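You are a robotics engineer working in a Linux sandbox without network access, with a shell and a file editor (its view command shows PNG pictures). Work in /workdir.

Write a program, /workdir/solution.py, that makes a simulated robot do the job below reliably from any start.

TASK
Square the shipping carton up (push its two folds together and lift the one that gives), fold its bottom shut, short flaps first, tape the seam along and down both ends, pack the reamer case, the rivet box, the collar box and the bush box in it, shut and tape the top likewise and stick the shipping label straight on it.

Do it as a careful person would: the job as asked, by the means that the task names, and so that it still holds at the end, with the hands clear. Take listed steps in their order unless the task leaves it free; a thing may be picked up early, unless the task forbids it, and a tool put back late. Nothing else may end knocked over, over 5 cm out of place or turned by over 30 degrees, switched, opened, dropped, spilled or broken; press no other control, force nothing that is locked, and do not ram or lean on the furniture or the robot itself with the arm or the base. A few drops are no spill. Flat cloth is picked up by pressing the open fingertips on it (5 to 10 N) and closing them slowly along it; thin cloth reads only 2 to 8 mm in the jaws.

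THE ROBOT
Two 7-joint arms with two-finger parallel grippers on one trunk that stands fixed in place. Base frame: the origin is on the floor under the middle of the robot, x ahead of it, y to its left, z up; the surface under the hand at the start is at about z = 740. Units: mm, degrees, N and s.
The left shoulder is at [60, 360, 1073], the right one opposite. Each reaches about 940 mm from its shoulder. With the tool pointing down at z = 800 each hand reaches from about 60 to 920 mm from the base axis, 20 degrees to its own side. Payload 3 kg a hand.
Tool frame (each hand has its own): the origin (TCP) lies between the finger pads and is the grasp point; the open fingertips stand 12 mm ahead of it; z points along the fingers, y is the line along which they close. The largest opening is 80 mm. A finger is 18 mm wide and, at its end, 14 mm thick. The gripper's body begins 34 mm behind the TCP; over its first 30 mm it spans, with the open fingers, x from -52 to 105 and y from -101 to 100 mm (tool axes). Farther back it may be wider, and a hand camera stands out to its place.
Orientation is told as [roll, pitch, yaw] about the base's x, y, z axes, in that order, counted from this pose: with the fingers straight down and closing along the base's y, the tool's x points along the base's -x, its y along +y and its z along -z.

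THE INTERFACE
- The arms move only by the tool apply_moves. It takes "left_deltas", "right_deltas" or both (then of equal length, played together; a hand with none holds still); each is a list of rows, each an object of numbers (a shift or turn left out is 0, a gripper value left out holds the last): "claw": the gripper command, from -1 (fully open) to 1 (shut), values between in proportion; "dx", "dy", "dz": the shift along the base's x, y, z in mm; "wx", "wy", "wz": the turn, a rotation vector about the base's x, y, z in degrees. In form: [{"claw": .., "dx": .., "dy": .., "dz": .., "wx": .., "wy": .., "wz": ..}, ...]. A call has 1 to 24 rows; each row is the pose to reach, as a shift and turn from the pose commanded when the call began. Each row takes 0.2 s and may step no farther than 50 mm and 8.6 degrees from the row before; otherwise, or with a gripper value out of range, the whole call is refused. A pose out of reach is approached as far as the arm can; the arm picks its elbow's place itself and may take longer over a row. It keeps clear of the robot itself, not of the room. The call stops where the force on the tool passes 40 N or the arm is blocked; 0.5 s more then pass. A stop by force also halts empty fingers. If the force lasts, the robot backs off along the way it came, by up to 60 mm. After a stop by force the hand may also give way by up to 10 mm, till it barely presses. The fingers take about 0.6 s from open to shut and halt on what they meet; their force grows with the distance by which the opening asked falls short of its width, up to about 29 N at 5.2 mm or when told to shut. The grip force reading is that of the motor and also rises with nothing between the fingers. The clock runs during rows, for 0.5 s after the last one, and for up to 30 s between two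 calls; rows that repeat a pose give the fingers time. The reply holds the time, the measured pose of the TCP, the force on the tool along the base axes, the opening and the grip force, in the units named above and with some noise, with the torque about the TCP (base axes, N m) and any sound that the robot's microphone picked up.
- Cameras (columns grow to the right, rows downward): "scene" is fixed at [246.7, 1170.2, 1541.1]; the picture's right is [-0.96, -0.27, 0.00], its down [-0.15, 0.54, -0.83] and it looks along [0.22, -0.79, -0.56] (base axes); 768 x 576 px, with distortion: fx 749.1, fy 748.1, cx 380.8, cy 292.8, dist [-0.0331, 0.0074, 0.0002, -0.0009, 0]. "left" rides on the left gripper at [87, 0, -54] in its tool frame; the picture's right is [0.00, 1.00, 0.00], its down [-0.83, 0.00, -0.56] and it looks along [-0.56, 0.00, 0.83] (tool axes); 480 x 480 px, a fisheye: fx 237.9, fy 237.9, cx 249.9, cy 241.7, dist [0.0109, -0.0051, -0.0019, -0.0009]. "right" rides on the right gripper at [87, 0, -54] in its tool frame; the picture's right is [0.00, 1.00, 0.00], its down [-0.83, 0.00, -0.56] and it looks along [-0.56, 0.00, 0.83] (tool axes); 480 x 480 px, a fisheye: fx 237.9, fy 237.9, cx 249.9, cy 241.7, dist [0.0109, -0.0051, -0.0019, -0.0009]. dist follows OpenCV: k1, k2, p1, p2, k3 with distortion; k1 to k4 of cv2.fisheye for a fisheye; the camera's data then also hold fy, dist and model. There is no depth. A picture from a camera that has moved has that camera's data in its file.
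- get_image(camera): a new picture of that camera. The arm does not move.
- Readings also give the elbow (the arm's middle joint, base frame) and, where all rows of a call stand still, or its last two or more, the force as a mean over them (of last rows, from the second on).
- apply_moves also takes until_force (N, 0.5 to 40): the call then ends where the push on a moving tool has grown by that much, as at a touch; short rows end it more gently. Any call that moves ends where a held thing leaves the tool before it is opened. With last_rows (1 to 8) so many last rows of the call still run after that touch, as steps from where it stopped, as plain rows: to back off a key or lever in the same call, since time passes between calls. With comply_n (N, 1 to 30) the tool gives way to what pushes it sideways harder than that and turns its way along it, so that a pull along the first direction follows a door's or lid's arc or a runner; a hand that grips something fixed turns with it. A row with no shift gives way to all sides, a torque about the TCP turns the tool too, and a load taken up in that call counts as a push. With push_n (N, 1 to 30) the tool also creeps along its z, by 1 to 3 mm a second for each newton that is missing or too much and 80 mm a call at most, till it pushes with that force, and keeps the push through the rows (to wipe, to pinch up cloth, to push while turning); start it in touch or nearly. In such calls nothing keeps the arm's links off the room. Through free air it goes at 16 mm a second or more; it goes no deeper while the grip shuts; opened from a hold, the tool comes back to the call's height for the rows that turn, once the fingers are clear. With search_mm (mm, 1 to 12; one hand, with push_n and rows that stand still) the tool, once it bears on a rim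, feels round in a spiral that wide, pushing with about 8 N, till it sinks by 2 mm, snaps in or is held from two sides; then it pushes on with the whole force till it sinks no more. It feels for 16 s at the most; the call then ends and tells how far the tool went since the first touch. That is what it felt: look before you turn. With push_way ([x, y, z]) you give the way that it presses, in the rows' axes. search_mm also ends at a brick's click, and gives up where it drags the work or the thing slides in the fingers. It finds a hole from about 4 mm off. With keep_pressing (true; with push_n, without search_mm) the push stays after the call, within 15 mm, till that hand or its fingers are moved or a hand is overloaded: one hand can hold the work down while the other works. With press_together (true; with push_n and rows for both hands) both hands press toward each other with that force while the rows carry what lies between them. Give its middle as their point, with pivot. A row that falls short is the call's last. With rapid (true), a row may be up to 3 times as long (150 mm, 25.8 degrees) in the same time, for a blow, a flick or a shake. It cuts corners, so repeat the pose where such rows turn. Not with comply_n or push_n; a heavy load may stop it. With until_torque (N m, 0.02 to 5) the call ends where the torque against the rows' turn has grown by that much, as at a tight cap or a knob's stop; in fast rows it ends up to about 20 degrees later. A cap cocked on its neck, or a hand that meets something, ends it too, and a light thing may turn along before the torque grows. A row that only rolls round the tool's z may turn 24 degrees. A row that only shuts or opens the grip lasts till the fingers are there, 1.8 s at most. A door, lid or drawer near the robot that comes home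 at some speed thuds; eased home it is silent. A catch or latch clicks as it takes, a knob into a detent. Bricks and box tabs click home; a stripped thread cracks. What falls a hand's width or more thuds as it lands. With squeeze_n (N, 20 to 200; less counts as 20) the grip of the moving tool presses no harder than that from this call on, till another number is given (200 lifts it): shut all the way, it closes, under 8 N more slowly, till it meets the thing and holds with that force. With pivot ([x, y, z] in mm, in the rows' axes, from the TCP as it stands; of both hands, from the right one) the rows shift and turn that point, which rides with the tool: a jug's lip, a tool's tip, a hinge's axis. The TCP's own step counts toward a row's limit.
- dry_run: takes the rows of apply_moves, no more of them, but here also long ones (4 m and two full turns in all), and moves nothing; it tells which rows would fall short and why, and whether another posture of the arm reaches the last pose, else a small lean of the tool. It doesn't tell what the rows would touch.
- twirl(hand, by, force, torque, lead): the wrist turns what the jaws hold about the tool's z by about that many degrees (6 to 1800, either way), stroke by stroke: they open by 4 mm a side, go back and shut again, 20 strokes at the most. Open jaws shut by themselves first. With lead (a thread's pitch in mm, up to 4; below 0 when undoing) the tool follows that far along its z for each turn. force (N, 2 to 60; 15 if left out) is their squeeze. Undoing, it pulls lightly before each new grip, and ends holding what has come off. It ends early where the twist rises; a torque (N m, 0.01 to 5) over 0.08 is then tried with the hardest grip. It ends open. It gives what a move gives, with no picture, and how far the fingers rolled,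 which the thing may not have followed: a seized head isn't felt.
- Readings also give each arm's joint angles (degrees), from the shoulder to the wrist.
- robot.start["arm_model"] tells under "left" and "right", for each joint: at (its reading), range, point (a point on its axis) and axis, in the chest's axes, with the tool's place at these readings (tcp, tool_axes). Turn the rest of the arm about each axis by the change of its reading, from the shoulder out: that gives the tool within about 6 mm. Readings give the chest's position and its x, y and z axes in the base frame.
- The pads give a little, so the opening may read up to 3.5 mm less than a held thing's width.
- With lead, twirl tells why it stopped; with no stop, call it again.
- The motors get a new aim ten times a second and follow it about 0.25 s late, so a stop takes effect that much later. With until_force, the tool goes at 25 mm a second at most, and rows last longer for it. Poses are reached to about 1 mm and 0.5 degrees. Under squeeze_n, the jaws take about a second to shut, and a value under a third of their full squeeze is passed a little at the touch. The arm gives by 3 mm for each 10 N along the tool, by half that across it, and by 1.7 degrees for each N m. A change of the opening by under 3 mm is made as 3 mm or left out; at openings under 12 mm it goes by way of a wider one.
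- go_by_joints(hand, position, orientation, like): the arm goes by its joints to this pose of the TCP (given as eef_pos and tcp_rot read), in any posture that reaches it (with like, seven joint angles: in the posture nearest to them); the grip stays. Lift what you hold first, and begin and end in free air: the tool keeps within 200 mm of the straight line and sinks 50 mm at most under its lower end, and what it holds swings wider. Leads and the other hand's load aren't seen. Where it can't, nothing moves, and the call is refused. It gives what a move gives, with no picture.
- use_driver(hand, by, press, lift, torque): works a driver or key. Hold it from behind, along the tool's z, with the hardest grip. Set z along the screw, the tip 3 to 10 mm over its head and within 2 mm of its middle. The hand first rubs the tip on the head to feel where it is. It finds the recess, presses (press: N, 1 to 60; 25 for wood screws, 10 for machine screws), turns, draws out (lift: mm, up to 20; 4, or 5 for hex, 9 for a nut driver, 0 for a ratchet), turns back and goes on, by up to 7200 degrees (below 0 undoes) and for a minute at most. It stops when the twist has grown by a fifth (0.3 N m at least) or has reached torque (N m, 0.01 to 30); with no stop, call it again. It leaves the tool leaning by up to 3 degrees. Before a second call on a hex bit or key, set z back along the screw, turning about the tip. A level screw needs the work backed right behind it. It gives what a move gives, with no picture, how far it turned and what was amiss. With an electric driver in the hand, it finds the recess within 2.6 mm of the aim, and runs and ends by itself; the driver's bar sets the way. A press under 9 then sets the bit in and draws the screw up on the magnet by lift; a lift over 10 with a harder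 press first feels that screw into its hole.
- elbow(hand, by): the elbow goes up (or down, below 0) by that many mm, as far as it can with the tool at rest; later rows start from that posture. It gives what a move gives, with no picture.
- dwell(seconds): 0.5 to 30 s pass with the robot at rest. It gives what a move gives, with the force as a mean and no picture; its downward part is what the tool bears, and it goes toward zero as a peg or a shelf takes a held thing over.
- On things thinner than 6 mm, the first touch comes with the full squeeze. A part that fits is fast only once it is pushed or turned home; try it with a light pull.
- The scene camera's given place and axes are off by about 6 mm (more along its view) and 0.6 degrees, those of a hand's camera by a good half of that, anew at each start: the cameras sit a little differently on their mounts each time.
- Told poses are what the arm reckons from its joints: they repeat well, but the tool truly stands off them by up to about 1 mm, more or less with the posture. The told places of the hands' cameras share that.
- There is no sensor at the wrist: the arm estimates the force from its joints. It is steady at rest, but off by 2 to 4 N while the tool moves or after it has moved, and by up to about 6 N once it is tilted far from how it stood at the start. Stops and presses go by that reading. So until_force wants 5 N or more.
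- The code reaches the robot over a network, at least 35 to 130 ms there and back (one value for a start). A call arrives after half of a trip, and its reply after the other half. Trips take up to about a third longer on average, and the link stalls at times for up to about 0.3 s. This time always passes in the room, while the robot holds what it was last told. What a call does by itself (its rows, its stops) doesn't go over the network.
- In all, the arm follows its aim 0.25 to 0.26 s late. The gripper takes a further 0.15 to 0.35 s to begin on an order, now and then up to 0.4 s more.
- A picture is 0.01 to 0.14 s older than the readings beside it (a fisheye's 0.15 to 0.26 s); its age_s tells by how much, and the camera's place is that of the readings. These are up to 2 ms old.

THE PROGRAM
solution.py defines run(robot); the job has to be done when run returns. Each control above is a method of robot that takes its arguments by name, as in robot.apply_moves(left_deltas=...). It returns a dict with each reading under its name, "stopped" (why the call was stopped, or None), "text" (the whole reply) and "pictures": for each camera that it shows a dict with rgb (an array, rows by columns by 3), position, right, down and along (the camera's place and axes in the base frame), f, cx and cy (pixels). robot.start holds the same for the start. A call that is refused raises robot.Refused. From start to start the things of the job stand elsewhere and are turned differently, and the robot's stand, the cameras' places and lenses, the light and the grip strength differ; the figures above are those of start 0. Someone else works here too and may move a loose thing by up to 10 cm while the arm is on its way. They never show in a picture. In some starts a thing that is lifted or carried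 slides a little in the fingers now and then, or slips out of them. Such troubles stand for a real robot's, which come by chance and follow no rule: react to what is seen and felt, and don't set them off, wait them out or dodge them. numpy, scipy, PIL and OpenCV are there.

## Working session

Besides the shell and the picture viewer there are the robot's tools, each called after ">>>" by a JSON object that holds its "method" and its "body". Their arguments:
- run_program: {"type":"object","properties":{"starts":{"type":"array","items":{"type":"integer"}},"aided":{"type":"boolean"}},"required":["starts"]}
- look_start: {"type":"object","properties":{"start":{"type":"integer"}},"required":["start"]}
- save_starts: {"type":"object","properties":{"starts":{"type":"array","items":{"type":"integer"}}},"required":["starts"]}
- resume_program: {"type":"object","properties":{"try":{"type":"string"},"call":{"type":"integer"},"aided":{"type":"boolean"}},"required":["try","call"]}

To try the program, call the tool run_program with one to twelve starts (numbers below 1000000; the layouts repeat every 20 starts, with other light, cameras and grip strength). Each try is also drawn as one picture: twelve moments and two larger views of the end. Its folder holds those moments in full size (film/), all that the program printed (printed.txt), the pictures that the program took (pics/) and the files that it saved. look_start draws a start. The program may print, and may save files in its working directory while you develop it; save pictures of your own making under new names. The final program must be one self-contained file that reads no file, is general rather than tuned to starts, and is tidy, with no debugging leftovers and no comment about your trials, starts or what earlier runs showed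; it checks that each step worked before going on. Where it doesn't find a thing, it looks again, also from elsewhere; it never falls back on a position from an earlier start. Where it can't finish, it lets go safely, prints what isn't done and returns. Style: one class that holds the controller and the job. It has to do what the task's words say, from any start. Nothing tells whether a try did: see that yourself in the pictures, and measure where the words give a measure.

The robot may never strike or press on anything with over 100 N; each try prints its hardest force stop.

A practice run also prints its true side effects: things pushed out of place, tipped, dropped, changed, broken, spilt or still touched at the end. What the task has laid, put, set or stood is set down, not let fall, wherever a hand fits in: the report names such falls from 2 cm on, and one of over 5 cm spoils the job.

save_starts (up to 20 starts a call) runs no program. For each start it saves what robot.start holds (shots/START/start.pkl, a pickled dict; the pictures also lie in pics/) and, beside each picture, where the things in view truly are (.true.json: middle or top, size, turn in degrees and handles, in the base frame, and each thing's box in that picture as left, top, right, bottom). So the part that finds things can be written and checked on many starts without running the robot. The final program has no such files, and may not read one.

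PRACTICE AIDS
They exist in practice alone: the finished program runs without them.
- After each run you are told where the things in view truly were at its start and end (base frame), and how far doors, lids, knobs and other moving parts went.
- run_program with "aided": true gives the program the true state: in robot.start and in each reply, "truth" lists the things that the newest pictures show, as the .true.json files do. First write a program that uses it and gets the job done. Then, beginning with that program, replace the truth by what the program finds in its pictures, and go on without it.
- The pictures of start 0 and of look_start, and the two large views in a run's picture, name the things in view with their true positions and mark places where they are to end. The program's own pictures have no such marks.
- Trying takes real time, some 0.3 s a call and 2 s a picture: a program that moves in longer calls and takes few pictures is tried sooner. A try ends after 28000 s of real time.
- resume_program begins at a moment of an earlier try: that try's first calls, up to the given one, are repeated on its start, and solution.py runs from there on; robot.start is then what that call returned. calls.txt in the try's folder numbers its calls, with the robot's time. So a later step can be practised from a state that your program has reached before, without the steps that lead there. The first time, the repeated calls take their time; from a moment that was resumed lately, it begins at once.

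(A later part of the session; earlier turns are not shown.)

```bash
cd /workdir; grep -B3 "^MISHAP" runs/100_*/log.txt runs/099_*/log.txt | grep -v "^--" | sed 's/runs.1*0*//; s/.log.txt//; s/M\[[^]]*\]//g; s/Q\[[^]]*\]//g' | cut -c1-150; python3 dev/lf.py leaflet 100; cat dev/lf.py
```

```text
_start260-#150 t=334.8 run_tape L [ 505  311 1050] [  0 -50 -84] F[ 0 -1  0]  o80  R [ 524  -14 1158] [87 80  4] F[ 1 -4 -2]  o22g34  
_start260-#152 t=337.0 return_gun R [543 -11 955] [88 80  5] F[ 2 -5 -2]  o22g34  
_start260-#153 t=339.8 return_gun R [ 521 -247  886] [28 28 -3] F[ 1 -2  3]  o0g26  stopped in row 12 (right hand): the held thing left the tool; the 
_start260:MISHAP stopped in row 12 (right hand): the held thing left the tool 
_start260-#191 t=418.5 grasp_gun R [ 548 -278  769] [  0   0 -30] F[1 0 2]  o50  
_start260-#192 t=420.6 grasp_gun R [ 548 -278  769] [  0   0 -30] F[2 0 2]  o22g34  
_start260-#193 t=422.2 shift_gun R [ 547 -278  868] [  0   0 -30] F[ 0 -1  0]  o0g26  stopped in row 5 (right hand): the held thing left the tool; the
_start260:MISHAP stopped in row 5 (right hand): the held thing left the tool 
_start263-#215 t=458.7 pick L [576 473 796] [  0   0 -90] F[ 0 -1  1]  o76  
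_start263-#216 t=460.2 pick L [576 473 777] [  0   0 -90] F[0 1 2]  o76  
_start263-#217 t=462.4 pick L [576 473 777] [  0   0 -90] F[0 1 2]  o0g30  
_start263:MISHAP the fingers did not close on the bush box 
_start264-#266 t=558.9 pick L [583 402 812] [0 0 0] F[0 1 0]  o40g35  
_start264-#267 t=561.6 bring_over L [539 299 864] [0 0 0] F[-1  2 -1]  o40g35  
_start264-#268 t=563.5 bring_over L [542 196 958] [0 0 0] F[0 1 0]  o9  stopped in row 7 (left hand): the held thing left the tool; the commanded pose
_start264:MISHAP stopped in row 7 (left hand): the held thing left the tool 
_start270-#208 t=465.9 pick L [694 521 779] [  0   0 -90] F[0 1 0]  o80  
_start270-#209 t=467.7 pick L [694 521 779] [  0   0 -90] F[0 2 0]  o70g22  
_start270-#210 t=468.9 pick L [694 521 825] [  0   0 -90] F[-1  1  0]  o48  stopped in row 3 (left hand): the held thing left the tool; the commanded 
_start270:MISHAP stopped in row 3 (left hand): the held thing left the tool 
_start274-#41 t=76.1 pick L [306 158 770] [0 0 0] F[-1  1 -1]  o66  
_start274-#42 t=78.1 pick L [307 158 770] [0 0 0] F[0 1 0]  o50g26  
_start274-#43 t=79.2 pick L [307 158 814] [0 0 0] F[1 1 0]  o40  stopped in row 3 (left hand): the held thing left the tool; the commanded pose is now
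_start274:MISHAP stopped in row 3 (left hand): the held thing left the tool 
_start274-#277 t=573.8 pick L [682 425 779] [  0   0 -90] F[ 0  0 -1]  o80  
_start274-#278 t=575.5 pick L [682 425 779] [  0   0 -90] F[0 1 0]  o70g26  
_start274-#279 t=577.0 pick L [682 425 824] [  0   0 -90] F[-1  0  0]  o60  stopped in row 3 (left hand): the held thing left the tool; the commanded 
_start274:MISHAP stopped in row 3 (left hand): the held thing left the tool 
_start277-#55 t=100.4 pick L [341  52 770] [  0   0 -13] F[ 0  0 -1]  o71  
_start277-#56 t=102.2 pick L [340  52 770] [  0   0 -13] F[1 1 0]  o55g43  
_start277-#57 t=103.3 pick L [341  52 815] [  0   0 -13] F[-1  0  0]  o30  stopped in row 3 (left hand): the held thing left the tool; the commanded p
_start277:MISHAP stopped in row 3 (left hand): the held thing left the tool 
_start281-#42 t=78.0 pick L [280 279 770] [  0  35 -52] F[0 1 1]  o71  
_start281-#43 t=79.7 pick L [280 279 770] [  0  35 -52] F[1 1 1]  o55g40  
_start281-#44 t=81.4 pick L [280 279 814] [  0  35 -53] F[1 1 0]  o0g28  stopped in row 3 (left hand): the held thing left the tool; the commanded pos
_start281:MISHAP stopped in row 3 (left hand): the held thing left the tool 
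_start282-#18 t=38.8 pick L [595 320 758] [   0    0 -127] F[-1  0  1]  o56  
_start282-#19 t=40.6 pick L [595 320 758] [   0    0 -127] F[ 0 -1  0]  o40g44  
_start282-#20 t=41.9 pick L [594 320 803] [   0    0 -127] F[0 0 0]  o26  stopped in row 3 (left hand): the held thing left the tool; the commanded po
_start282:MISHAP stopped in row 3 (left hand): the held thing left the tool 
_start282-#65 t=117.3 pick L [439 161 770] [  0   0 -79] F[-1 -1  1]  o71  
_start282-#66 t=119.1 pick L [439 161 770] [  0   0 -79] F[ 0 -1  1]  o55g44  
_start282-#67 t=120.4 pick L [439 161 815] [  0   0 -79] F[0 0 0]  o45  stopped in row 3 (left hand): the held thing left the tool; the commanded pose
_start282:MISHAP stopped in row 3 (left hand): the held thing left the tool 
99_start248-#257 t=562.1 pick L [713 511 767] [0 0 0] F[-2 -1  0]  o40g35  
99_start248-#258 t=563.3 pick L [712 511 812] [0 0 0] F[-1 -1 -2]  o40g36  
99_start248-#259 t=565.6 bring_over L [565 407 959] [0 0 4] F[ 2 -2 -1]  o2  stopped in row 9 (left hand): the held thing left the tool; the commanded
99_start248:MISHAP stopped in row 9 (left hand): the held thing left the tool 
99_start248-#301 t=643.4 pick L [373 511 779] [0 0 0] F[-1  1  1]  o55g35  
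99_start248-#302 t=644.6 pick L [373 510 824] [0 0 0] F[ 0  0 -3]  o55g35  
99_start248-#303 t=646.3 bring_over L [373 510 941] [0 0 0] F[0 0 0]  o0g27  stopped in row 3 (left hand): the held thing left the tool; the commanded
99_start248:MISHAP stopped in row 3 (left hand): the held thing left the tool 
99_start249-#16 t=31.4 pick L [533 246 795] [  0   0 -62] F[0 0 2]  o66  
99_start249-#17 t=33.4 pick L [533 246 770] [  0   0 -62] F[0 0 1]  o66  
99_start249-#18 t=35.6 pick L [533 246 770] [  0   0 -62] F[0 0 2]  o0g23  
99_start249:MISHAP the fingers did not close on the collar box 
99_start249-#226 t=470.9 pick L [398 232 798] [-10   0  14] F[-1  0  1]  o76  
99_start249-#227 t=472.5 pick L [398 232 780] [-10   0  14] F[-1  0  2]  o76  
99_start249-#228 t=474.9 pick L [398 232 786] [-10   0  14] F[-2  0 20]  o0g16  
99_start249:MISHAP the fingers did not close on the bush box 
99_start254-#18 t=38.2 pick L [456 288 758] [ 0  0 43] F[ 0  0 -2]  o40g34  
99_start254-#19 t=39.4 pick L [455 288 803] [ 0  0 43] F[ 1  2 -3]  o40g35  
99_start254-#20 t=42.3 set_down L [530 409 776] [0 0 0] F[ 0  1 -1]  o0g27  stopped in row 9 (left hand): the held thing left the tool; the commanded 
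99_start254:MISHAP stopped in row 9 (left hand): the held thing left the tool 
99_start256-#32 t=56.5 pick L [652 227 770] [ 0  0 -5] F[0 1 0]  o50g39  
99_start256-#33 t=57.7 pick L [653 226 814] [ 0  0 -5] F[-1  0 -3]  o50g38  
99_start256-#34 t=59.3 set_down L [692 310 830] [ 0  0 -3] F[-1  1 -3]  o0g31  stopped in row 4 (left hand): the held thing left the tool; the command
99_start256:MISHAP stopped in row 4 (left hand): the held thing left the tool 
99_start256-#303 t=623.7 pick L [623 402 824] [0 0 0] F[-2  0 -3]  o55g39  
99_start256-#304 t=626.3 bring_over L [561 250 864] [ 0  0 -1] F[-1  2  0]  o55g39  
99_start256-#305 t=628.4 bring_over L [563 163 958] [ 0  0 -1] F[0 1 1]  o0g30  stopped in row 7 (left hand): the held thing left the tool; the comman
99_start256:MISHAP stopped in row 7 (left hand): the held thing left the tool 
99_start257-#17 t=33.3 pick L [389 265 796] [  0   0 -48] F[-2 -2 -2]  o66  
99_start257-#18 t=35.2 pick L [389 265 770] [  0   0 -48] F[-2 -1 -2]  o66  
99_start257-#19 t=37.2 pick L [389 265 770] [  0   0 -48] F[-2 -1 -2]  o0g17  
99_start257:MISHAP the fingers did not close on the collar box 
99_start257-#157 t=320.3 grasp_gun R [ 357 -520  769] [0 0 8] F[2 0 2]  o50  
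99_start257-#158 t=322.4 grasp_gun R [ 357 -520  769] [0 0 8] F[2 0 1]  o22g21  
99_start257-#160 t=324.4 tape R [ 366 -488  855] [19 19 -8] F[ 1 -2  0]  o0g17  stopped in row 7 (right hand): the held thing left the tool; the comma
99_start257:MISHAP stopped in row 7 (right hand): the held thing left the tool 
99_start257-#291 t=585.9 pick L [345 334 799] [ -10    0 -138] F[-1 -2 -1]  o80  
99_start257-#292 t=587.5 pick L [344 333 782] [ -10    0 -138] F[-3 -2 -1]  o80  
99_start257-#293 t=589.4 pick L [348 331 788] [ -10    0 -138] F[ 0 -2 -2]  o0  stopped in row 1 (left hand): the force on the tool passed its limit a
99_start257:MISHAP stopped in row 1 (left hand): the force on the tool passed its limit at 40 N (the readings are from after the stop) 
import pickle,glob,sys,numpy as np
for run in sys.argv[2:]:
  for d0 in sorted(glob.glob(f'/workdir/runs/{run}*')):
    last=None; out=[]
    for f in sorted(glob.glob(d0+'/v_*.pkl')):
        d=pickle.load(open(f,'rb'))
        for t in d['truth'] or []:
            if t['name']==sys.argv[1]:
                c=(*t['centre'],t['yaw'])
                if last is None or np.abs(np.subtract(c,last[0])).max()>1: out.append((last and last[1],f.split('/')[-1][2:-4],c))
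                last=c,f.split('/')[-1][2:-4]
    if len(out)>1: print(d0.split('/')[-1],*out,sep='\n   ')
```

```bash
cd /workdir/src; cp -r ../src ../src_100; cat p1_see.py; cat final.py
```

```text
# -------------------------------------------------------------------- pictures

def fisheye(lens, local):
    """Pixels of points given in a camera's frame."""
    off_axis = np.hypot(local[..., 0], local[..., 1]) + 1e-9
    angle = np.arctan2(off_axis, local[..., 2])
    bent = angle * np.polyval([*lens["dist"][::-1], 1], np.minimum(angle, 1.2) ** 2) / off_axis
    return local[..., :2] * bent[..., None] * (lens["f"], lens["fy"]) + (lens["cx"], lens["cy"])


def pixels(view, points):
    return fisheye(view.lens, (np.asarray(points, float) - view.pose[:3, 3]) @ view.pose[:3, :3])


def read(image, where):
    """Values of an image at pixels of any shape; zero outside it."""
    flat = np.asarray(where, np.float32).reshape(-1, 2)
    padded = np.resize(flat, (len(flat) // 512 + 1, 512, 2))
    values = cv2.remap(image, padded, None, cv2.INTER_LINEAR).reshape(-1, *image.shape[2:])
    return values[:len(flat)].reshape(*np.shape(where)[:-1], *image.shape[2:])


def ground(x0, x1, y0, y1, step, z=TABLE):
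    """Grid of points on a level plane; rows go along x, columns along y."""
    x, y = np.meshgrid(np.arange(x0, x1, step), np.arange(y0, y1, step), indexing="ij")
    return np.stack([x, y, np.full(x.shape, z)], -1).astype(float)


def ramp(values, low, high):
    return np.clip((values - low) / (high - low), 0, 1)


def unhidden(lens, shape, opening):
    """One where a hand's camera sees the room, zero on the hand itself and outside the lens."""
    rows, columns = np.indices(shape)
    across = columns - shape[1] / 2
    mask = (np.hypot(columns - lens["cx"], rows - lens["cy"]) < 256) & (rows < 394 - across ** 2 / 950)
    mask = mask.astype(np.float32)
    for side in (-1, 1):
        finger = [(x, side * (opening / 2 + y), z) for x in (-13, 13)
                  for y, z in ((-2, 14), (15, 14), (-2, -36), (36 - opening / 6, -36), (22, -6))]
        outline = fisheye(lens, place(np.linalg.inv(CAMERA), finger))
        cv2.fillConvexPoly(mask, cv2.convexHull(np.round(outline).astype(np.int32)), 0)
    return mask


def make_view(picture, opening):
    """A hand camera's picture with its pose and its log colours: red/green, green/blue, brightness."""
    told = frame(picture["position"], np.stack([picture[axis] for axis in ("right", "down", "along")], 1))
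    lens = {key: picture[key] for key in ("f", "fy", "cx", "cy", "dist")}
    red, green, blue = np.log(picture["rgb"].astype(np.float32) + 4).transpose(2, 0, 1)
    return SimpleNamespace(told=told, pose=told, lens=lens, seen=unhidden(lens, red.shape, opening), slopes={},
                           colours=np.dstack([red - green, green - blue, (red + green + blue) / 3]))


def wood_colour(view):
    """Colour of the table in a view from above; the card on it is a little greener."""
    colours = read(view.colours, pixels(view, ground(380, 620, -450, 450, 5))).reshape(-1, 3)
    colours = colours[(np.abs(colours[:, :2] - (0.22, 0.3)) < 0.2).all(1)]
    redness = colours[:, 0] - 0.6 * colours[:, 1]
    return np.median(colours[redness > np.percentile(redness, 40)], 0)


def classify(colours):
    """Maps from 0 to 1 of what the pixels show, given their colours relative to the table's."""
    u, v, light = colours.transpose(2, 0, 1)
    cool, red = ramp(-u - v, 0.18, 0.38), ramp(u - v, 0.3, 0.5)
    blue, green = ramp(-v, 0.38, 0.5), np.minimum(ramp(-u, 0.25, 0.4), ramp(v, -0.2, -0.1))
    orange = np.minimum(ramp(u, 0.12, 0.26), ramp(v, 0.03, 0.15))
    thing, pale = np.maximum.reduce([cool, red, orange]), cool * (1 - np.maximum(blue, green))
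    greener = cv2.GaussianBlur(0.6 * v - u, (0, 0), 1)
    return {"thing": thing, "red": red, "blue": blue, "green": green, "orange": orange, "pale": pale,
            "white": pale * ramp(light, -0.6, 0), "dark": ramp(-light, 0.5, 1),
            "card": (1 - thing) * ramp(greener, 0.006, 0.03), "wood": (1 - thing) * ramp(-greener, -0.03, -0.006)}


def lookup(values, window, step):
    return lambda points: read(values, (points[..., ::-1] - (window[2], window[0])) / step)


def chart(views, kinds, heights, window, step=2.0, closed=1):
    """Map over the table: +0.5 where the views show one of the kinds at all heights, -0.5 where not."""
    grid = ground(*window, step)
    total = weight = 1e-6
    for view in views:
        image = np.minimum(sum(view.kinds[kind] for kind in kinds), 1) - 0.5
        image = cv2.morphologyEx(image, cv2.MORPH_CLOSE, np.ones((closed, closed)))
        where = [pixels(view, grid + height * Z) for height in heights]
        share = (np.min([read(view.seen, spots) for spots in where], 0)
                 * (300 / np.linalg.norm(grid - view.pose[:3, 3], axis=2)) ** 4)
        total = total + share * np.min([read(image, spots) for spots in where], 0)
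        weight = weight + share
    return lookup(cv2.GaussianBlur((total / (weight + 1e-3)).astype(np.float32), (0, 0), 1.2), window, step)


def covered(outlines, window, step=3.0):
    """Map over the table that is one inside the outlines."""
    values = np.zeros(ground(*window, step).shape[:2], np.float32)
    for outline in outlines:
        cv2.fillConvexPoly(values, np.int32((outline[:, 1::-1] - (window[2], window[0])) / step + 0.5), 1)
    return lookup(values, window, step)


def laid(trials, points):
    """Points of a pattern, laid out at each trial of x, y and yaw."""
    pattern = np.asarray(points, float).view(complex)[:, 0]
    spots = (trials[:, :1] + 1j * trials[:, 1:2]) + np.exp(1j * np.radians(trials[:, 2:3])) * pattern
    return spots[..., None].view(float)


def border(x0, x1, y0, y1, grown=0.0, spacing=12):
    """Points along the sides of a rectangle, moved outward by grown."""
    xs, ys = (np.linspace(a + 4, b - 4, round((b - a) / spacing) + 1) for a, b in ((x0, x1), (y0, y1)))
    return np.array([(x, y) for x in xs for y in (y0 - grown, y1 + grown)]
                    + [(x, y) for y in ys for x in (x0 - grown, x1 + grown)])


def circle(x, y, radius):
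    return np.array([(x + radius * cos(angle), y + radius * sin(angle)) for angle in range(0, 360, 15)])


def search(score, start, reach, step, rounds=4):
    """The best trial and its score on a grid round start, refined in rounds."""
    best, reach, step = (np.array(values, float) for values in (start, reach, step))
    for _ in range(rounds):
        axes = [middle + size * np.arange(-count, count + 1)
                for middle, size, count in zip(best, step, np.ceil(reach / step - 1e-6))]
        trials = np.stack(np.meshgrid(*axes), -1).reshape(-1, len(best))
        scores = np.concatenate([score(part) for part in np.array_split(trials, len(trials) // 2000 + 1)])
        best, reach, step = trials[scores.argmax()], 1.2 * step * (reach > 0), step / 2.5
    return best, scores.max()


def match(terms, window, yaw, yaw_reach, step=5, yaw_step=10, rounds=4):
    """Best x, y, yaw in a window for terms of weight, chart and pattern, and the score there."""
    def score(trials):
        return sum(weight * values(laid(trials, pattern)).mean(1) for weight, values, pattern in terms)

    x0, x1, y0, y1 = window
    return search(score, ((x0 + x1) / 2, (y0 + y1) / 2, yaw), ((x1 - x0) / 2, (y1 - y0) / 2, yaw_reach),
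                  (step, step, yaw_step), rounds)


def around(point, reach):
    return np.array([point[0] - reach, point[0] + reach, point[1] - reach, point[1] + reach])


def widened(window, margin):
    return np.add(window, (-margin, margin, -margin, margin))


def features(view):
    """Rays to the marks that a view shows on the table, their looks and whether they lie on wood."""
    grid = ground(200, 950, -650, 650, 1.25, TABLE + 10)
    where = pixels(view, grid)
    grey = read(view.colours[..., 2], where)
    grey = 128 + 220 * (cv2.GaussianBlur(grey, (0, 0), 0.8) - cv2.GaussianBlur(grey, (0, 0), 12))
    usable = (read(view.seen, where) > 0.99) & (np.linalg.norm(grid - view.pose[:3, 3], axis=2) < 750)
    keys, looks = cv2.SIFT_create(2500, contrastThreshold=0.01).detectAndCompute(
        np.clip(grey, 0, 255).astype(np.uint8), cv2.erode(usable.astype(np.uint8), np.ones((9, 9))))
    spots = np.array([key.pt for key in keys])
    rays = (read(grid.astype(np.float32), spots) - view.pose[:3, 3]) @ view.pose[:3, :3]
    wood = read(cv2.blur(read(view.kinds["wood"], where), (21, 21)), spots) > 0.8
    return rays / np.linalg.norm(rays, axis=1, keepdims=True), looks, wood


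def meet(first, first_rays, second, second_rays):
    """By how many pixels the rays from two camera poses miss each other, and at what height."""
    a, b = first_rays @ first[:3, :3].T, second_rays @ second[:3, :3].T
    normal, base = np.cross(a, b), second[:3, 3] - first[:3, 3]
    size = np.linalg.norm(normal, axis=1) + 1e-9
    along_a, along_b = ((np.cross(base, ray) * normal).sum(1) / size ** 2 for ray in (b, a))
    return 240 * (normal @ base) / size / np.hypot(along_a, along_b), first[2, 3] + along_a * a[:, 2]


def true_mounts(views):
    """Small corrections of the cameras' told poses that make their views agree with each other."""
    pairs = []
    for (one, marks), (other, others) in itertools.combinations([(view, features(view)) for view in views], 2):
        a, b = np.array([(best.queryIdx, best.trainIdx) for best, second
                         in cv2.BFMatcher().knnMatch(marks[1], others[1], 2)
                         if best.distance < 0.85 * second.distance], int).reshape(-1, 2).T
        miss, height = meet(one.told, marks[0][a], other.told, others[0][b])
        fits = (np.abs(miss) < 8) & (np.abs(height - TABLE - 35) < 65)
        pairs.append((one, marks[0][a[fits]], other, others[0][b[fits]], marks[2][a[fits]]))

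    def mounts(values):
        return {hand: frame(3 * part[:3], rot(part[3:], 0.35)) for hand, part in zip(HANDS, values.reshape(2, 6))}

    def misfit(values):
        mount, parts = mounts(values), [1.5 * values]
        for one, rays, other, others, wood in pairs:
            miss, height = meet(one.told @ mount[one.hand], rays, other.told @ mount[other.hand], others)
            parts += [miss, 0.25 * (height[wood] - TABLE)]
        return np.concatenate(parts)

    values = np.zeros(12)
    for scale in (2, 0.8, 0.4):
        values = least_squares(misfit, values, loss="cauchy", f_scale=scale).x
    return mounts(values)


def locate_box(views, name, window, size, taken):
    """Pose of the top of a box that lies with the given size, and how well it fits, up to 1."""
    length, width, height = size
    outline, colour = (-length / 2, length / 2, -width / 2, width / 2), COLOURS[name]
    area, heights = widened(window, 80), (1, height)
    step = 3 if window[1] - window[0] > 300 else 1.5
    own, thing = (chart(views, kinds, heights, area, step, 5) for kinds in ({"pale", colour}, ["thing"]))
    edge, core = border(*outline, -3), border(*outline, -10, 20)
    terms = [(0.6, own, edge), (0.4, own, core), (-1, thing, border(*outline, 3)), (-1, covered(taken, area), core)]
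    if colour != "pale":
        terms.append((0.3, chart(views, [colour], heights[1:], area, step), edge))
    (x, y, yaw), score = match(terms, window, 0, 85)
    return level(x, y, TABLE + height, yaw), score


def locate_gun(views, window):
    """Pose of the tape gun and how well it fits. Turned over, it shows its side plate instead of its hub."""
    area = widened(window, 250)
    handle, low_handle, hub = (chart(views, ["red"], heights, area) for heights in ((22, 36), (14, 28), (58,)))
    plate = chart(views, ["pale"], [57], area)
    right_way = [(0.5, handle, border(-60, 60, -11, 11, -3)), (-0.5, handle, border(-60, 60, -11, 11, 3)),
                 (0.5, hub, circle(*GUN_ROLL[:2], 33)), (-0.5, hub, circle(*GUN_ROLL[:2], 41))]
    turned_over = [(0.5, low_handle, border(-60, 35, -11, 11, -3)), (-0.5, low_handle, border(-60, 35, -11, 11, 3)),
                   *((0.5 * side, plate, rim(PLATE + side * PLATE_EDGE)) for side in (1, -1))]
    found = []
    for terms, height, roll in ((right_way, 29, 0), (turned_over, 21, 180)):
        (x, y, yaw), score = match(terms, window, 0, 178, 7, 5, 5)
        found.append((level(x, y, TABLE + height, yaw) @ turn(X, roll), score))
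    return max(found, key=lambda option: option[1])


def locate_tilted_gun(views, window):
    """Pose of the tape gun however it has come to rest on the table, and how well it fits."""
    def ring(radius, z):
        return np.insert(circle(*GUN_ROLL[:2], radius)[::3], 2, z, 1)

    axis = np.outer(np.arange(-54, 31, 14), X)
    beside = np.concatenate([axis[::2] + off for off in (24 * Y, -24 * Y, 32 * Z, -32 * Z)] + [np.outer((-70, -80), X)])
    plates = {side: np.insert(rim((PLATE + 2 * side * PLATE_EDGE) * (1, -1), 2), 2, -29, 1) for side in (1, -1)}
    terms = [(1, "red", axis, 0), (-0.7, "red", beside, 0), (1, "orange", ring(46, 0), 0),
             (1, "red", ring(28, 29), 1), (-1, "red", ring(47, 29), 1),
             (0.5, "pale", plates[1], -1), (-0.5, "pale", plates[-1], -1)]  # the last figure tells which side shows it
    hull = np.concatenate([ring(55, 29), ring(55, -29), [(-60, 0, 0), (245, -44, 25), (245, -44, -25)]])

    def score(origins, axes):
        total = 0
        for view, (weight, kind, pattern, side) in itertools.product(views, terms):
            where = pixels(view, origins[:, None] + np.einsum("nij,kj->nki", axes, pattern))
            facing = ramp(side * ((view.pose[:3, 3] - origins) * axes[:, :, 2]).sum(1), 30, 80) if side else 1
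            total += weight * facing * (read(view.kinds[kind], where) * read(view.seen, where)).mean(1)
        return total / len(views) - np.abs(origins[:, 2] + (axes[:, 2] @ hull.T).min(1) - TABLE) / 100

    space = np.concatenate([ground(*window, 10, TABLE + height).reshape(-1, 3) for height in range(15, 260, 10)])
    redness = sum(read(view.kinds["red"] * view.seen, pixels(view, space)) for view in views)
    chance = np.random.default_rng(0)
    origins = np.repeat(space[np.argsort(-redness)[:500]], 60, 0)
    axes = Rotation.random(len(origins), random_state=chance).as_matrix()
    for spread in np.geomspace(14, 1.5, 14):
        best = np.repeat(np.argsort(-score(origins, axes))[:round(spread ** 2)], round(4000 / spread ** 2))
        steps = chance.normal(0, spread, (len(best), 6)) * chance.random((len(best), 1))
        origins = origins[best] + steps[:, :3]
        axes = axes[best] @ Rotation.from_rotvec(steps[:, 3:] * (5, 1, 1), degrees=True).as_matrix()
    scores = score(origins, axes)
    return frame(origins[scores.argmax()], axes[scores.argmax()]), scores.max()


def held_at(view, hand_pose):
    """Where along its handle the fingers hold the gun, and how far the handle lies from their camera.

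    The handle's end comes into view if it has slid, and it looks the wider the nearer it is.
    """
    def red(points):
        return read(view.kinds["red"], pixels(view, place(hand_pose, points)))

    camera = place(np.linalg.inv(hand_pose), view.pose[:3, 3])
    band = red(camera + ground(-0.25, 0.26, -0.8, 0.8, 0.005, 1)) > 0.9
    width = sum(np.cumsum(half - 0.3, 1).argmax(1) + 1 for half in (band[:, 160:], band[:, 159::-1])) * 0.005
    xs = np.arange(103)
    back = np.array([[(x, y, 13 * np.sign(87 - x)) for y in (-6, 0, 6)] for x in xs])
    bare = (red(back).max(1) < 0.3) & (pixels(view, place(hand_pose, back[:, 1]))[:, 1] > 3)
    return xs[bare][0] - 62 if bare.any() else GUN_GRIP, 22 / max(0.2, np.percentile(width, (35, 45, 55, 65)).mean())


def locate_label(views, window, height=75, feeder=0.3):
    """Pose of the label at a height; on its feeder, x points away from the end that stands out."""
    area = widened(window, 110)
    white, dark = (chart(views, [kind], [height], area, 1.5) for kind in ("white", "dark"))
    terms = [(0.8, white, border(-57, 57, -38, 38, -3)), (-0.8, white, border(-57, 57, -38, 38, 3)),
             (feeder, dark, border(-33, 85, -60, 60, -7))]
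    (x, y, yaw), score = match(terms, window, 0, 80, 5, 8)
    return level(x, y, TABLE + height, yaw), score


def locate_label_end(view, expected):
    """Pose of a label that is still held by one end, from the part that lies on the carton."""
    window = around(expected[:, 3], 36)
    white = chart([view], ["white"], [expected[2, 3] - TABLE], widened(window, 80), 1)
    inner, outer = (border(-10, 57, -38, 38, grown, 6) for grown in (-2.5, 2.5))
    terms = [(0.8, white, inner[inner[:, 0] > -7]), (-0.8, white, outer[outer[:, 0] > -7])]
    (x, y, yaw), score = match(terms, window, yaw_of(expected), 36, 3, 4)
    return level(x, y, expected[2, 3], yaw), score


def locate_flat(views, window):
    """Pose of the flat carton; the dark slots between its flaps tell which way round it lies."""
    area = widened(window, 230)
    card, dark = chart(views, ["card"], [7], area, 2.5), chart(views, ["dark"], [10], area, 2.5)
    terms = [(0.5 * side, card, border(-180, 180, -126, 126, -side * grown, 25))
             for side in (-1, 1) for grown in (4, 12)]
    (x, y, yaw), score = match(terms, window, -90, 88, 10, 5, 5)
    slots = [(x, y) for x in range(-34, -25, 2) for y in range(-120, 121, 8) if abs(y) > 58]
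    yaw += 180 * dark(laid(np.array([(x, y, yaw), (x, y, yaw + 180)]), slots)).mean(1).argmax()
    return level(x, y, TABLE, yaw) @ shift(-75, 0, 0), score


def locate_leaflet(views, window):
    """Middle of the line on which the leaning leaflet stands."""
    base, face = (chart(views, ["thing"], [height], widened(window, 260), 3) for height in (0, 40))
    along, ends = np.linspace(-200, 200, 21), np.array([-1, 1])
    terms = [(0.6, base, [(5, y) for y in along]), (-0.6, base, [(-5, y) for y in along]),
             (0.2, face, [(29, y) for y in 204 * ends]), (-0.2, face, [(22, y) for y in 217 * ends]),
             (0.2, base, [(6, y) for y in 204 * ends]), (-0.2, base, [(4, y) for y in 217 * ends])]
    (x, y, yaw), score = match(terms, window, 0, 24, 6, 2)
    return level(x, y, TABLE, yaw), score


def table_edges(views, leaflet):
    """The x of the table's near edge and the y of its left edge."""
    grid = ground(120, leaflet[0, 3] - 30, -400, 750, 4)
    top = chart(views, ["thing"], [0], (100, 900, -420, 770), 4)(grid[..., :2]) < 0
    near = np.argmax(np.cumsum(0.5 - top[:, :180].mean(1))) + 1
    left = np.argmax(np.cumsum(top[near:].mean(0) - 0.5))
    return grid[near, 0, 0], grid[0, left, 1]


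def eye(point, tilt, yaw):
    """Tool pose with the camera at point, tilted from straight down toward the direction yaw."""
    axes = rot(Z, yaw) @ rot(Y, 34 - tilt) @ DOWN
    return frame(np.asarray(point, float) - axes @ CAMERA[:3, 3], axes)


def carton_panels(foot, flaps, shear=0.0):
    """Corners of the four walls, down to foot, and of their upper flaps, folded in by the given angles."""
    walls, leaves = [], []
    for (outward, distance, half, hinge), angle in zip(WALLS, flaps):
        across, top = np.cross(Z, outward), distance * outward + hinge * Z
        low, tip = distance * outward + foot * Z, top + 75 * (cos(angle) * Z - sin(angle) * outward)
        walls.append([top - half * across, low - half * across, low + half * across, top + half * across])
        leaves.append([end + side * (half - 3) * across for end, side in ((top, -1), (tip, -1), (tip, 1), (top, 1))])
    panels = np.array(walls + leaves)
    panels[..., 0] += panels[..., 1] * sin(shear)
    return panels


def in_sight(camera, points, panels):
    """Which points no panel hides from a camera."""
    rays = points - camera
    hidden = np.zeros(len(points), bool)
    for first, second, _, last in panels:
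        normal = np.cross(second - first, last - first)
        share = ((first - camera) @ normal) / (rays @ normal + 1e-9)
        within = (camera + share[:, None] * rays - first) @ np.linalg.pinv([second - first, last - first])
        hidden |= ((np.abs(within - 0.5) < 0.5).all(1) & (share > 0)
                   & ((1 - share) * np.linalg.norm(rays, axis=1) > 9))
    return ~hidden


def edge_points(panels, spacing):
    """Points along the free edges of panels, and the direction of the edge at each."""
    points, ways = [], []
    for start, end in zip(panels[:, :3].reshape(-1, 3), panels[:, 1:].reshape(-1, 3)):
        length = np.linalg.norm(end - start)
        count = max(2, round(length / spacing))
        points.append(start + np.outer((np.arange(count) + 0.5) / count, end - start))
        ways.append(np.tile((end - start) / length, (count, 1)))
    return np.concatenate(points), np.concatenate(ways)


def slopes(view, blur):
    """Steps in colour and brightness across the columns and the rows of a view."""
    image = cv2.GaussianBlur(view.colours * np.float32((2, 2, 1)), (0, 0), blur) * (blur / 3.2)
    return [cv2.Sobel(image, cv2.CV_32F, *order) * view.seen[..., None] for order in ((1, 0), (0, 1))]


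def edge_score(views, blur, panels, chosen, spacing=12):
    """Function that tells how well edges show in the views, for trials that shift and turn the panels."""
    points, ways = edge_points(panels[chosen], spacing)
    middle, parts = panels[:4].mean((0, 1)), []
    for view in views:
        shown = in_sight(view.pose[:3, 3], points, panels) & (read(view.seen, pixels(view, points)) > 0.5)
        along = pixels(view, points[shown] + ways[shown]) - pixels(view, points[shown])
        if blur not in view.slopes:
            view.slopes[blur] = slopes(view, blur)
        parts.append((view, points[shown] - middle * (1, 1, 0), along / np.linalg.norm(along, axis=1, keepdims=True)))

    def score(trials):
        total = 0
        for view, spots, along in parts:
            level_part = laid(trials + (*middle[:2], 0), np.ascontiguousarray(spots[:, :2]))
            where = pixels(view, np.dstack([level_part, np.broadcast_to(spots[:, 2], level_part.shape[:2])]))
            right, down = (read(image, where) for image in view.slopes[blur])
            across = np.linalg.norm(right * along[:, 1:] - down * along[:, :1], axis=2)
            lengthwise = np.linalg.norm(right * along[:, :1] + down * along[:, 1:], axis=2)
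            strength = np.maximum(across - lengthwise, 0)
            total = total + (strength / (strength + 0.2)).sum(1)
        return total / (sum(len(spots) for _, spots, _ in parts) + 10)

    return score


def locate_carton(views, guess, foot, expected, reach=110):
    """Pose, flap angles and shear of the squared carton, and how well its edges show."""
    pose, flaps, shear, still = guess, np.array(expected, float), 0.0, np.zeros((1, 3))

    def score(blur, chosen=slice(None), spacing=12):
        return edge_score(views, blur, place(pose, carton_panels(foot, flaps, shear)), chosen, spacing)

    for blur, far, turned, step in ((3, reach, 4 + reach / 5, 7), (1.5, 8, 3, 2), (0.8, 3, 1.5, 1)):
        (x, y, yaw), fit = search(score(blur, spacing=8 * blur), (0, 0, 0), (far, far, turned),
                                  (step, step, step / 2), 3)
        pose = frame(pose[:3, 3] + (x, y, 0), rot(Z, yaw) @ pose[:3, :3])
        if blur < 1:
            break
        for index in range(4):
            options = expected[index] + np.arange(-24, 25, 3) if blur > 2 else np.arange(-90, 93, 2)
            scores = []
            for flaps[index] in options:
                scores.append(score(blur, [4 + index])(still)[0])
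            flaps[index] = options[np.argmax(scores - 0.2 * ramp(np.abs(options - expected[index]), 10, 35))]
        options = shear + np.arange(-4, 5) * blur / 1.5
        scores = []
        for shear in options:
            scores.append(score(blur)(still)[0])
        shear = options[np.argmax(scores)]
    return pose, flaps, shear, fit


def taped_share(views, carton):
    """Least share of tape seen on the near and far half of the seam and down each end."""
    def taped(view, strip):
        points = place(carton, [[(x, y, z) for y in (-62, -50, -12, -4, 4, 12, 50, 62)] for x, z in strip])
        warmth = read(view.colours, pixels(view, points)) @ (1, 1, 0)
        return np.median(warmth[:, 2:6], 1) - np.median(warmth[:, [0, 1, 6, 7]], 1) > 0.08

    shares = []
    for end in (1, -1):
        facing = max(views, key=lambda view: end * place(np.linalg.inv(carton), view.pose[:3, 3])[0])
        shares.append(taped(facing, [(end * 108, z) for z in range(8, 45, 6)]).mean())
        shares.append(np.any([taped(view, [(end * x, 53) for x in range(5, 100, 10)]) for view in views], 0).mean())
    return min(shares)


def seen_inside(view, carton, name):
    """Area in square millimetres that shows a box's colour within the carton's walls."""
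    points = place(carton, ground(-100, 101, -70, 71, 2, 20).reshape(-1, 3))
    patches = ramp(cv2.GaussianBlur(view.kinds[COLOURS[name]] * view.seen, (0, 0), 1.5), 0.6, 0.8)
    return 4 * read(patches, pixels(view, points)).sum()


def run(robot):
    Packer(robot).work()
```

```bash
cd /workdir; grep -nE "STEP|MISHAP|SEEN red|drag|shift_gun|TAPE|release_gun" runs/100_start260/log.txt | sed -n 6,36p | cut -c1-170
```

```text
97:STEP fold #94
114:STEP tape #111
118:    SEEN red tape gun [ 466.4 -307.7  769. ] 18.7 fit ([0.71, 0.72], True) err [-3.6 -1.7] 0.7 tilt 0
157:MISHAP stopped in row 12 (right hand): the held thing left the tool 
172:    TAPE 1.0
173:STEP stow_gun #171
176:    SEEN red tape gun [ 369.5 -252.2  761. ] -1.8 fit ([0.65, 0.71], True) err [ 1.5 -1.2] -1.8 tilt 175
180:#179 t=385.4 shift_gun R [ 605 -260 1121] [  0 -30  -2] F[ 1  0 -4] M[0.34, 0.28, -0.02] o22g34 Q[ 117   38 -111  132   49   40  -20] 
185:#184 t=401.5 release_gun R [ 464 -230  769] [  0   1 150] F[-1  0  3] M[-0.21, -0.27, 0.16] o22g34 Q[  53   25  -27  147   43   15 -163] 
186:#185 t=403.1 release_gun R [ 464 -230  768] [  0   0 150] F[-1 -1  2] M[0.17, -0.1, 0.05] o56 Q[  53   25  -26  146   44   15 -164] 
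187:#186 t=405.2 release_gun R [ 464 -229  919] [  0   0 150] F[ 1 -2  0] M[0.36, 0.07, -0.04] o56 Q[  70   -9  -53  151  -13   35 -122] 
190:    SEEN red tape gun [ 497.7 -248.7  769. ] -30.3 fit ([0.72], True) err [-3.3  0.3] 0.7 tilt 0
194:#193 t=422.2 shift_gun R [ 547 -278  868] [  0   0 -30] F[ 0 -1  0] M[0.21, -0.01, -0.01] o0g26 Q[ 42  13 -31 139  13  31  30] stopped in row 5 (right hand): the held
195:MISHAP stopped in row 5 (right hand): the held thing left the tool 
208:    TAPE 1.0
210:    SEEN red tape gun [ 475.3 -255.5  769. ] -30.4 fit ([0.73], True) err [-3.7 -0.5] 0.6 tilt 0
214:#214 t=456.4 shift_gun R [ 525 -285  869] [  0   0 -30] F[ 0 -1 -3] M[0.23, 0.38, -0.07] o22g34 Q[ -8   9  17 143  -5  29  43] 
218:#218 t=461.9 release_gun R [ 522 -289  769] [ 0  0 19] F[0 0 0] M[-0.01, 0.17, 0.25] o22g34 Q[ -8  25  13 141 -20  15   5] 
219:#219 t=463.4 release_gun R [ 521 -290  768] [ 0  0 19] F[0 0 1] M[0.11, 0.2, 0.22] o56 Q[ -8  25  13 141 -21  15   5] 
220:#220 t=464.8 release_gun R [ 521 -289  919] [ 0  0 19] F[ 1 -1 -1] M[0.09, 0.0, -0.02] o56 Q[-16   1  24 144   0  36 -10] 
222:    SEEN red tape gun [ 466.6 -308.4  769. ] 19.7 fit ([0.72], True) err [-3.4 -2.4] 0.7 tilt 0
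223:STEP lay_down #222
236:    TAPE 0.14285714285714285
237:STEP set_upright #235
249:STEP spread #247
257:STEP ('bush box',) #255
276:STEP ('collar box',) #275
293:STEP ('reamer case',) #290
308:STEP ('rivet box',) #305
324:STEP fold #322
341:STEP tape #339
```

```bash
cd /workdir/src; cat p[1-4]*.py final.py > ../solution.py; cd ..; python3 -m py_compile solution.py; python3 -m pyflakes solution.py 2>&1 | head; awk 'length>120' solution.py | wc -l; wc solution.py; grep -nE "open\(|pickle|truth|debug|start [0-9]" solution.py; cp solution.py final_101.py
```

```text
python3.13: No module named pyflakes
0
 1852 11905 96488 solution.py
```

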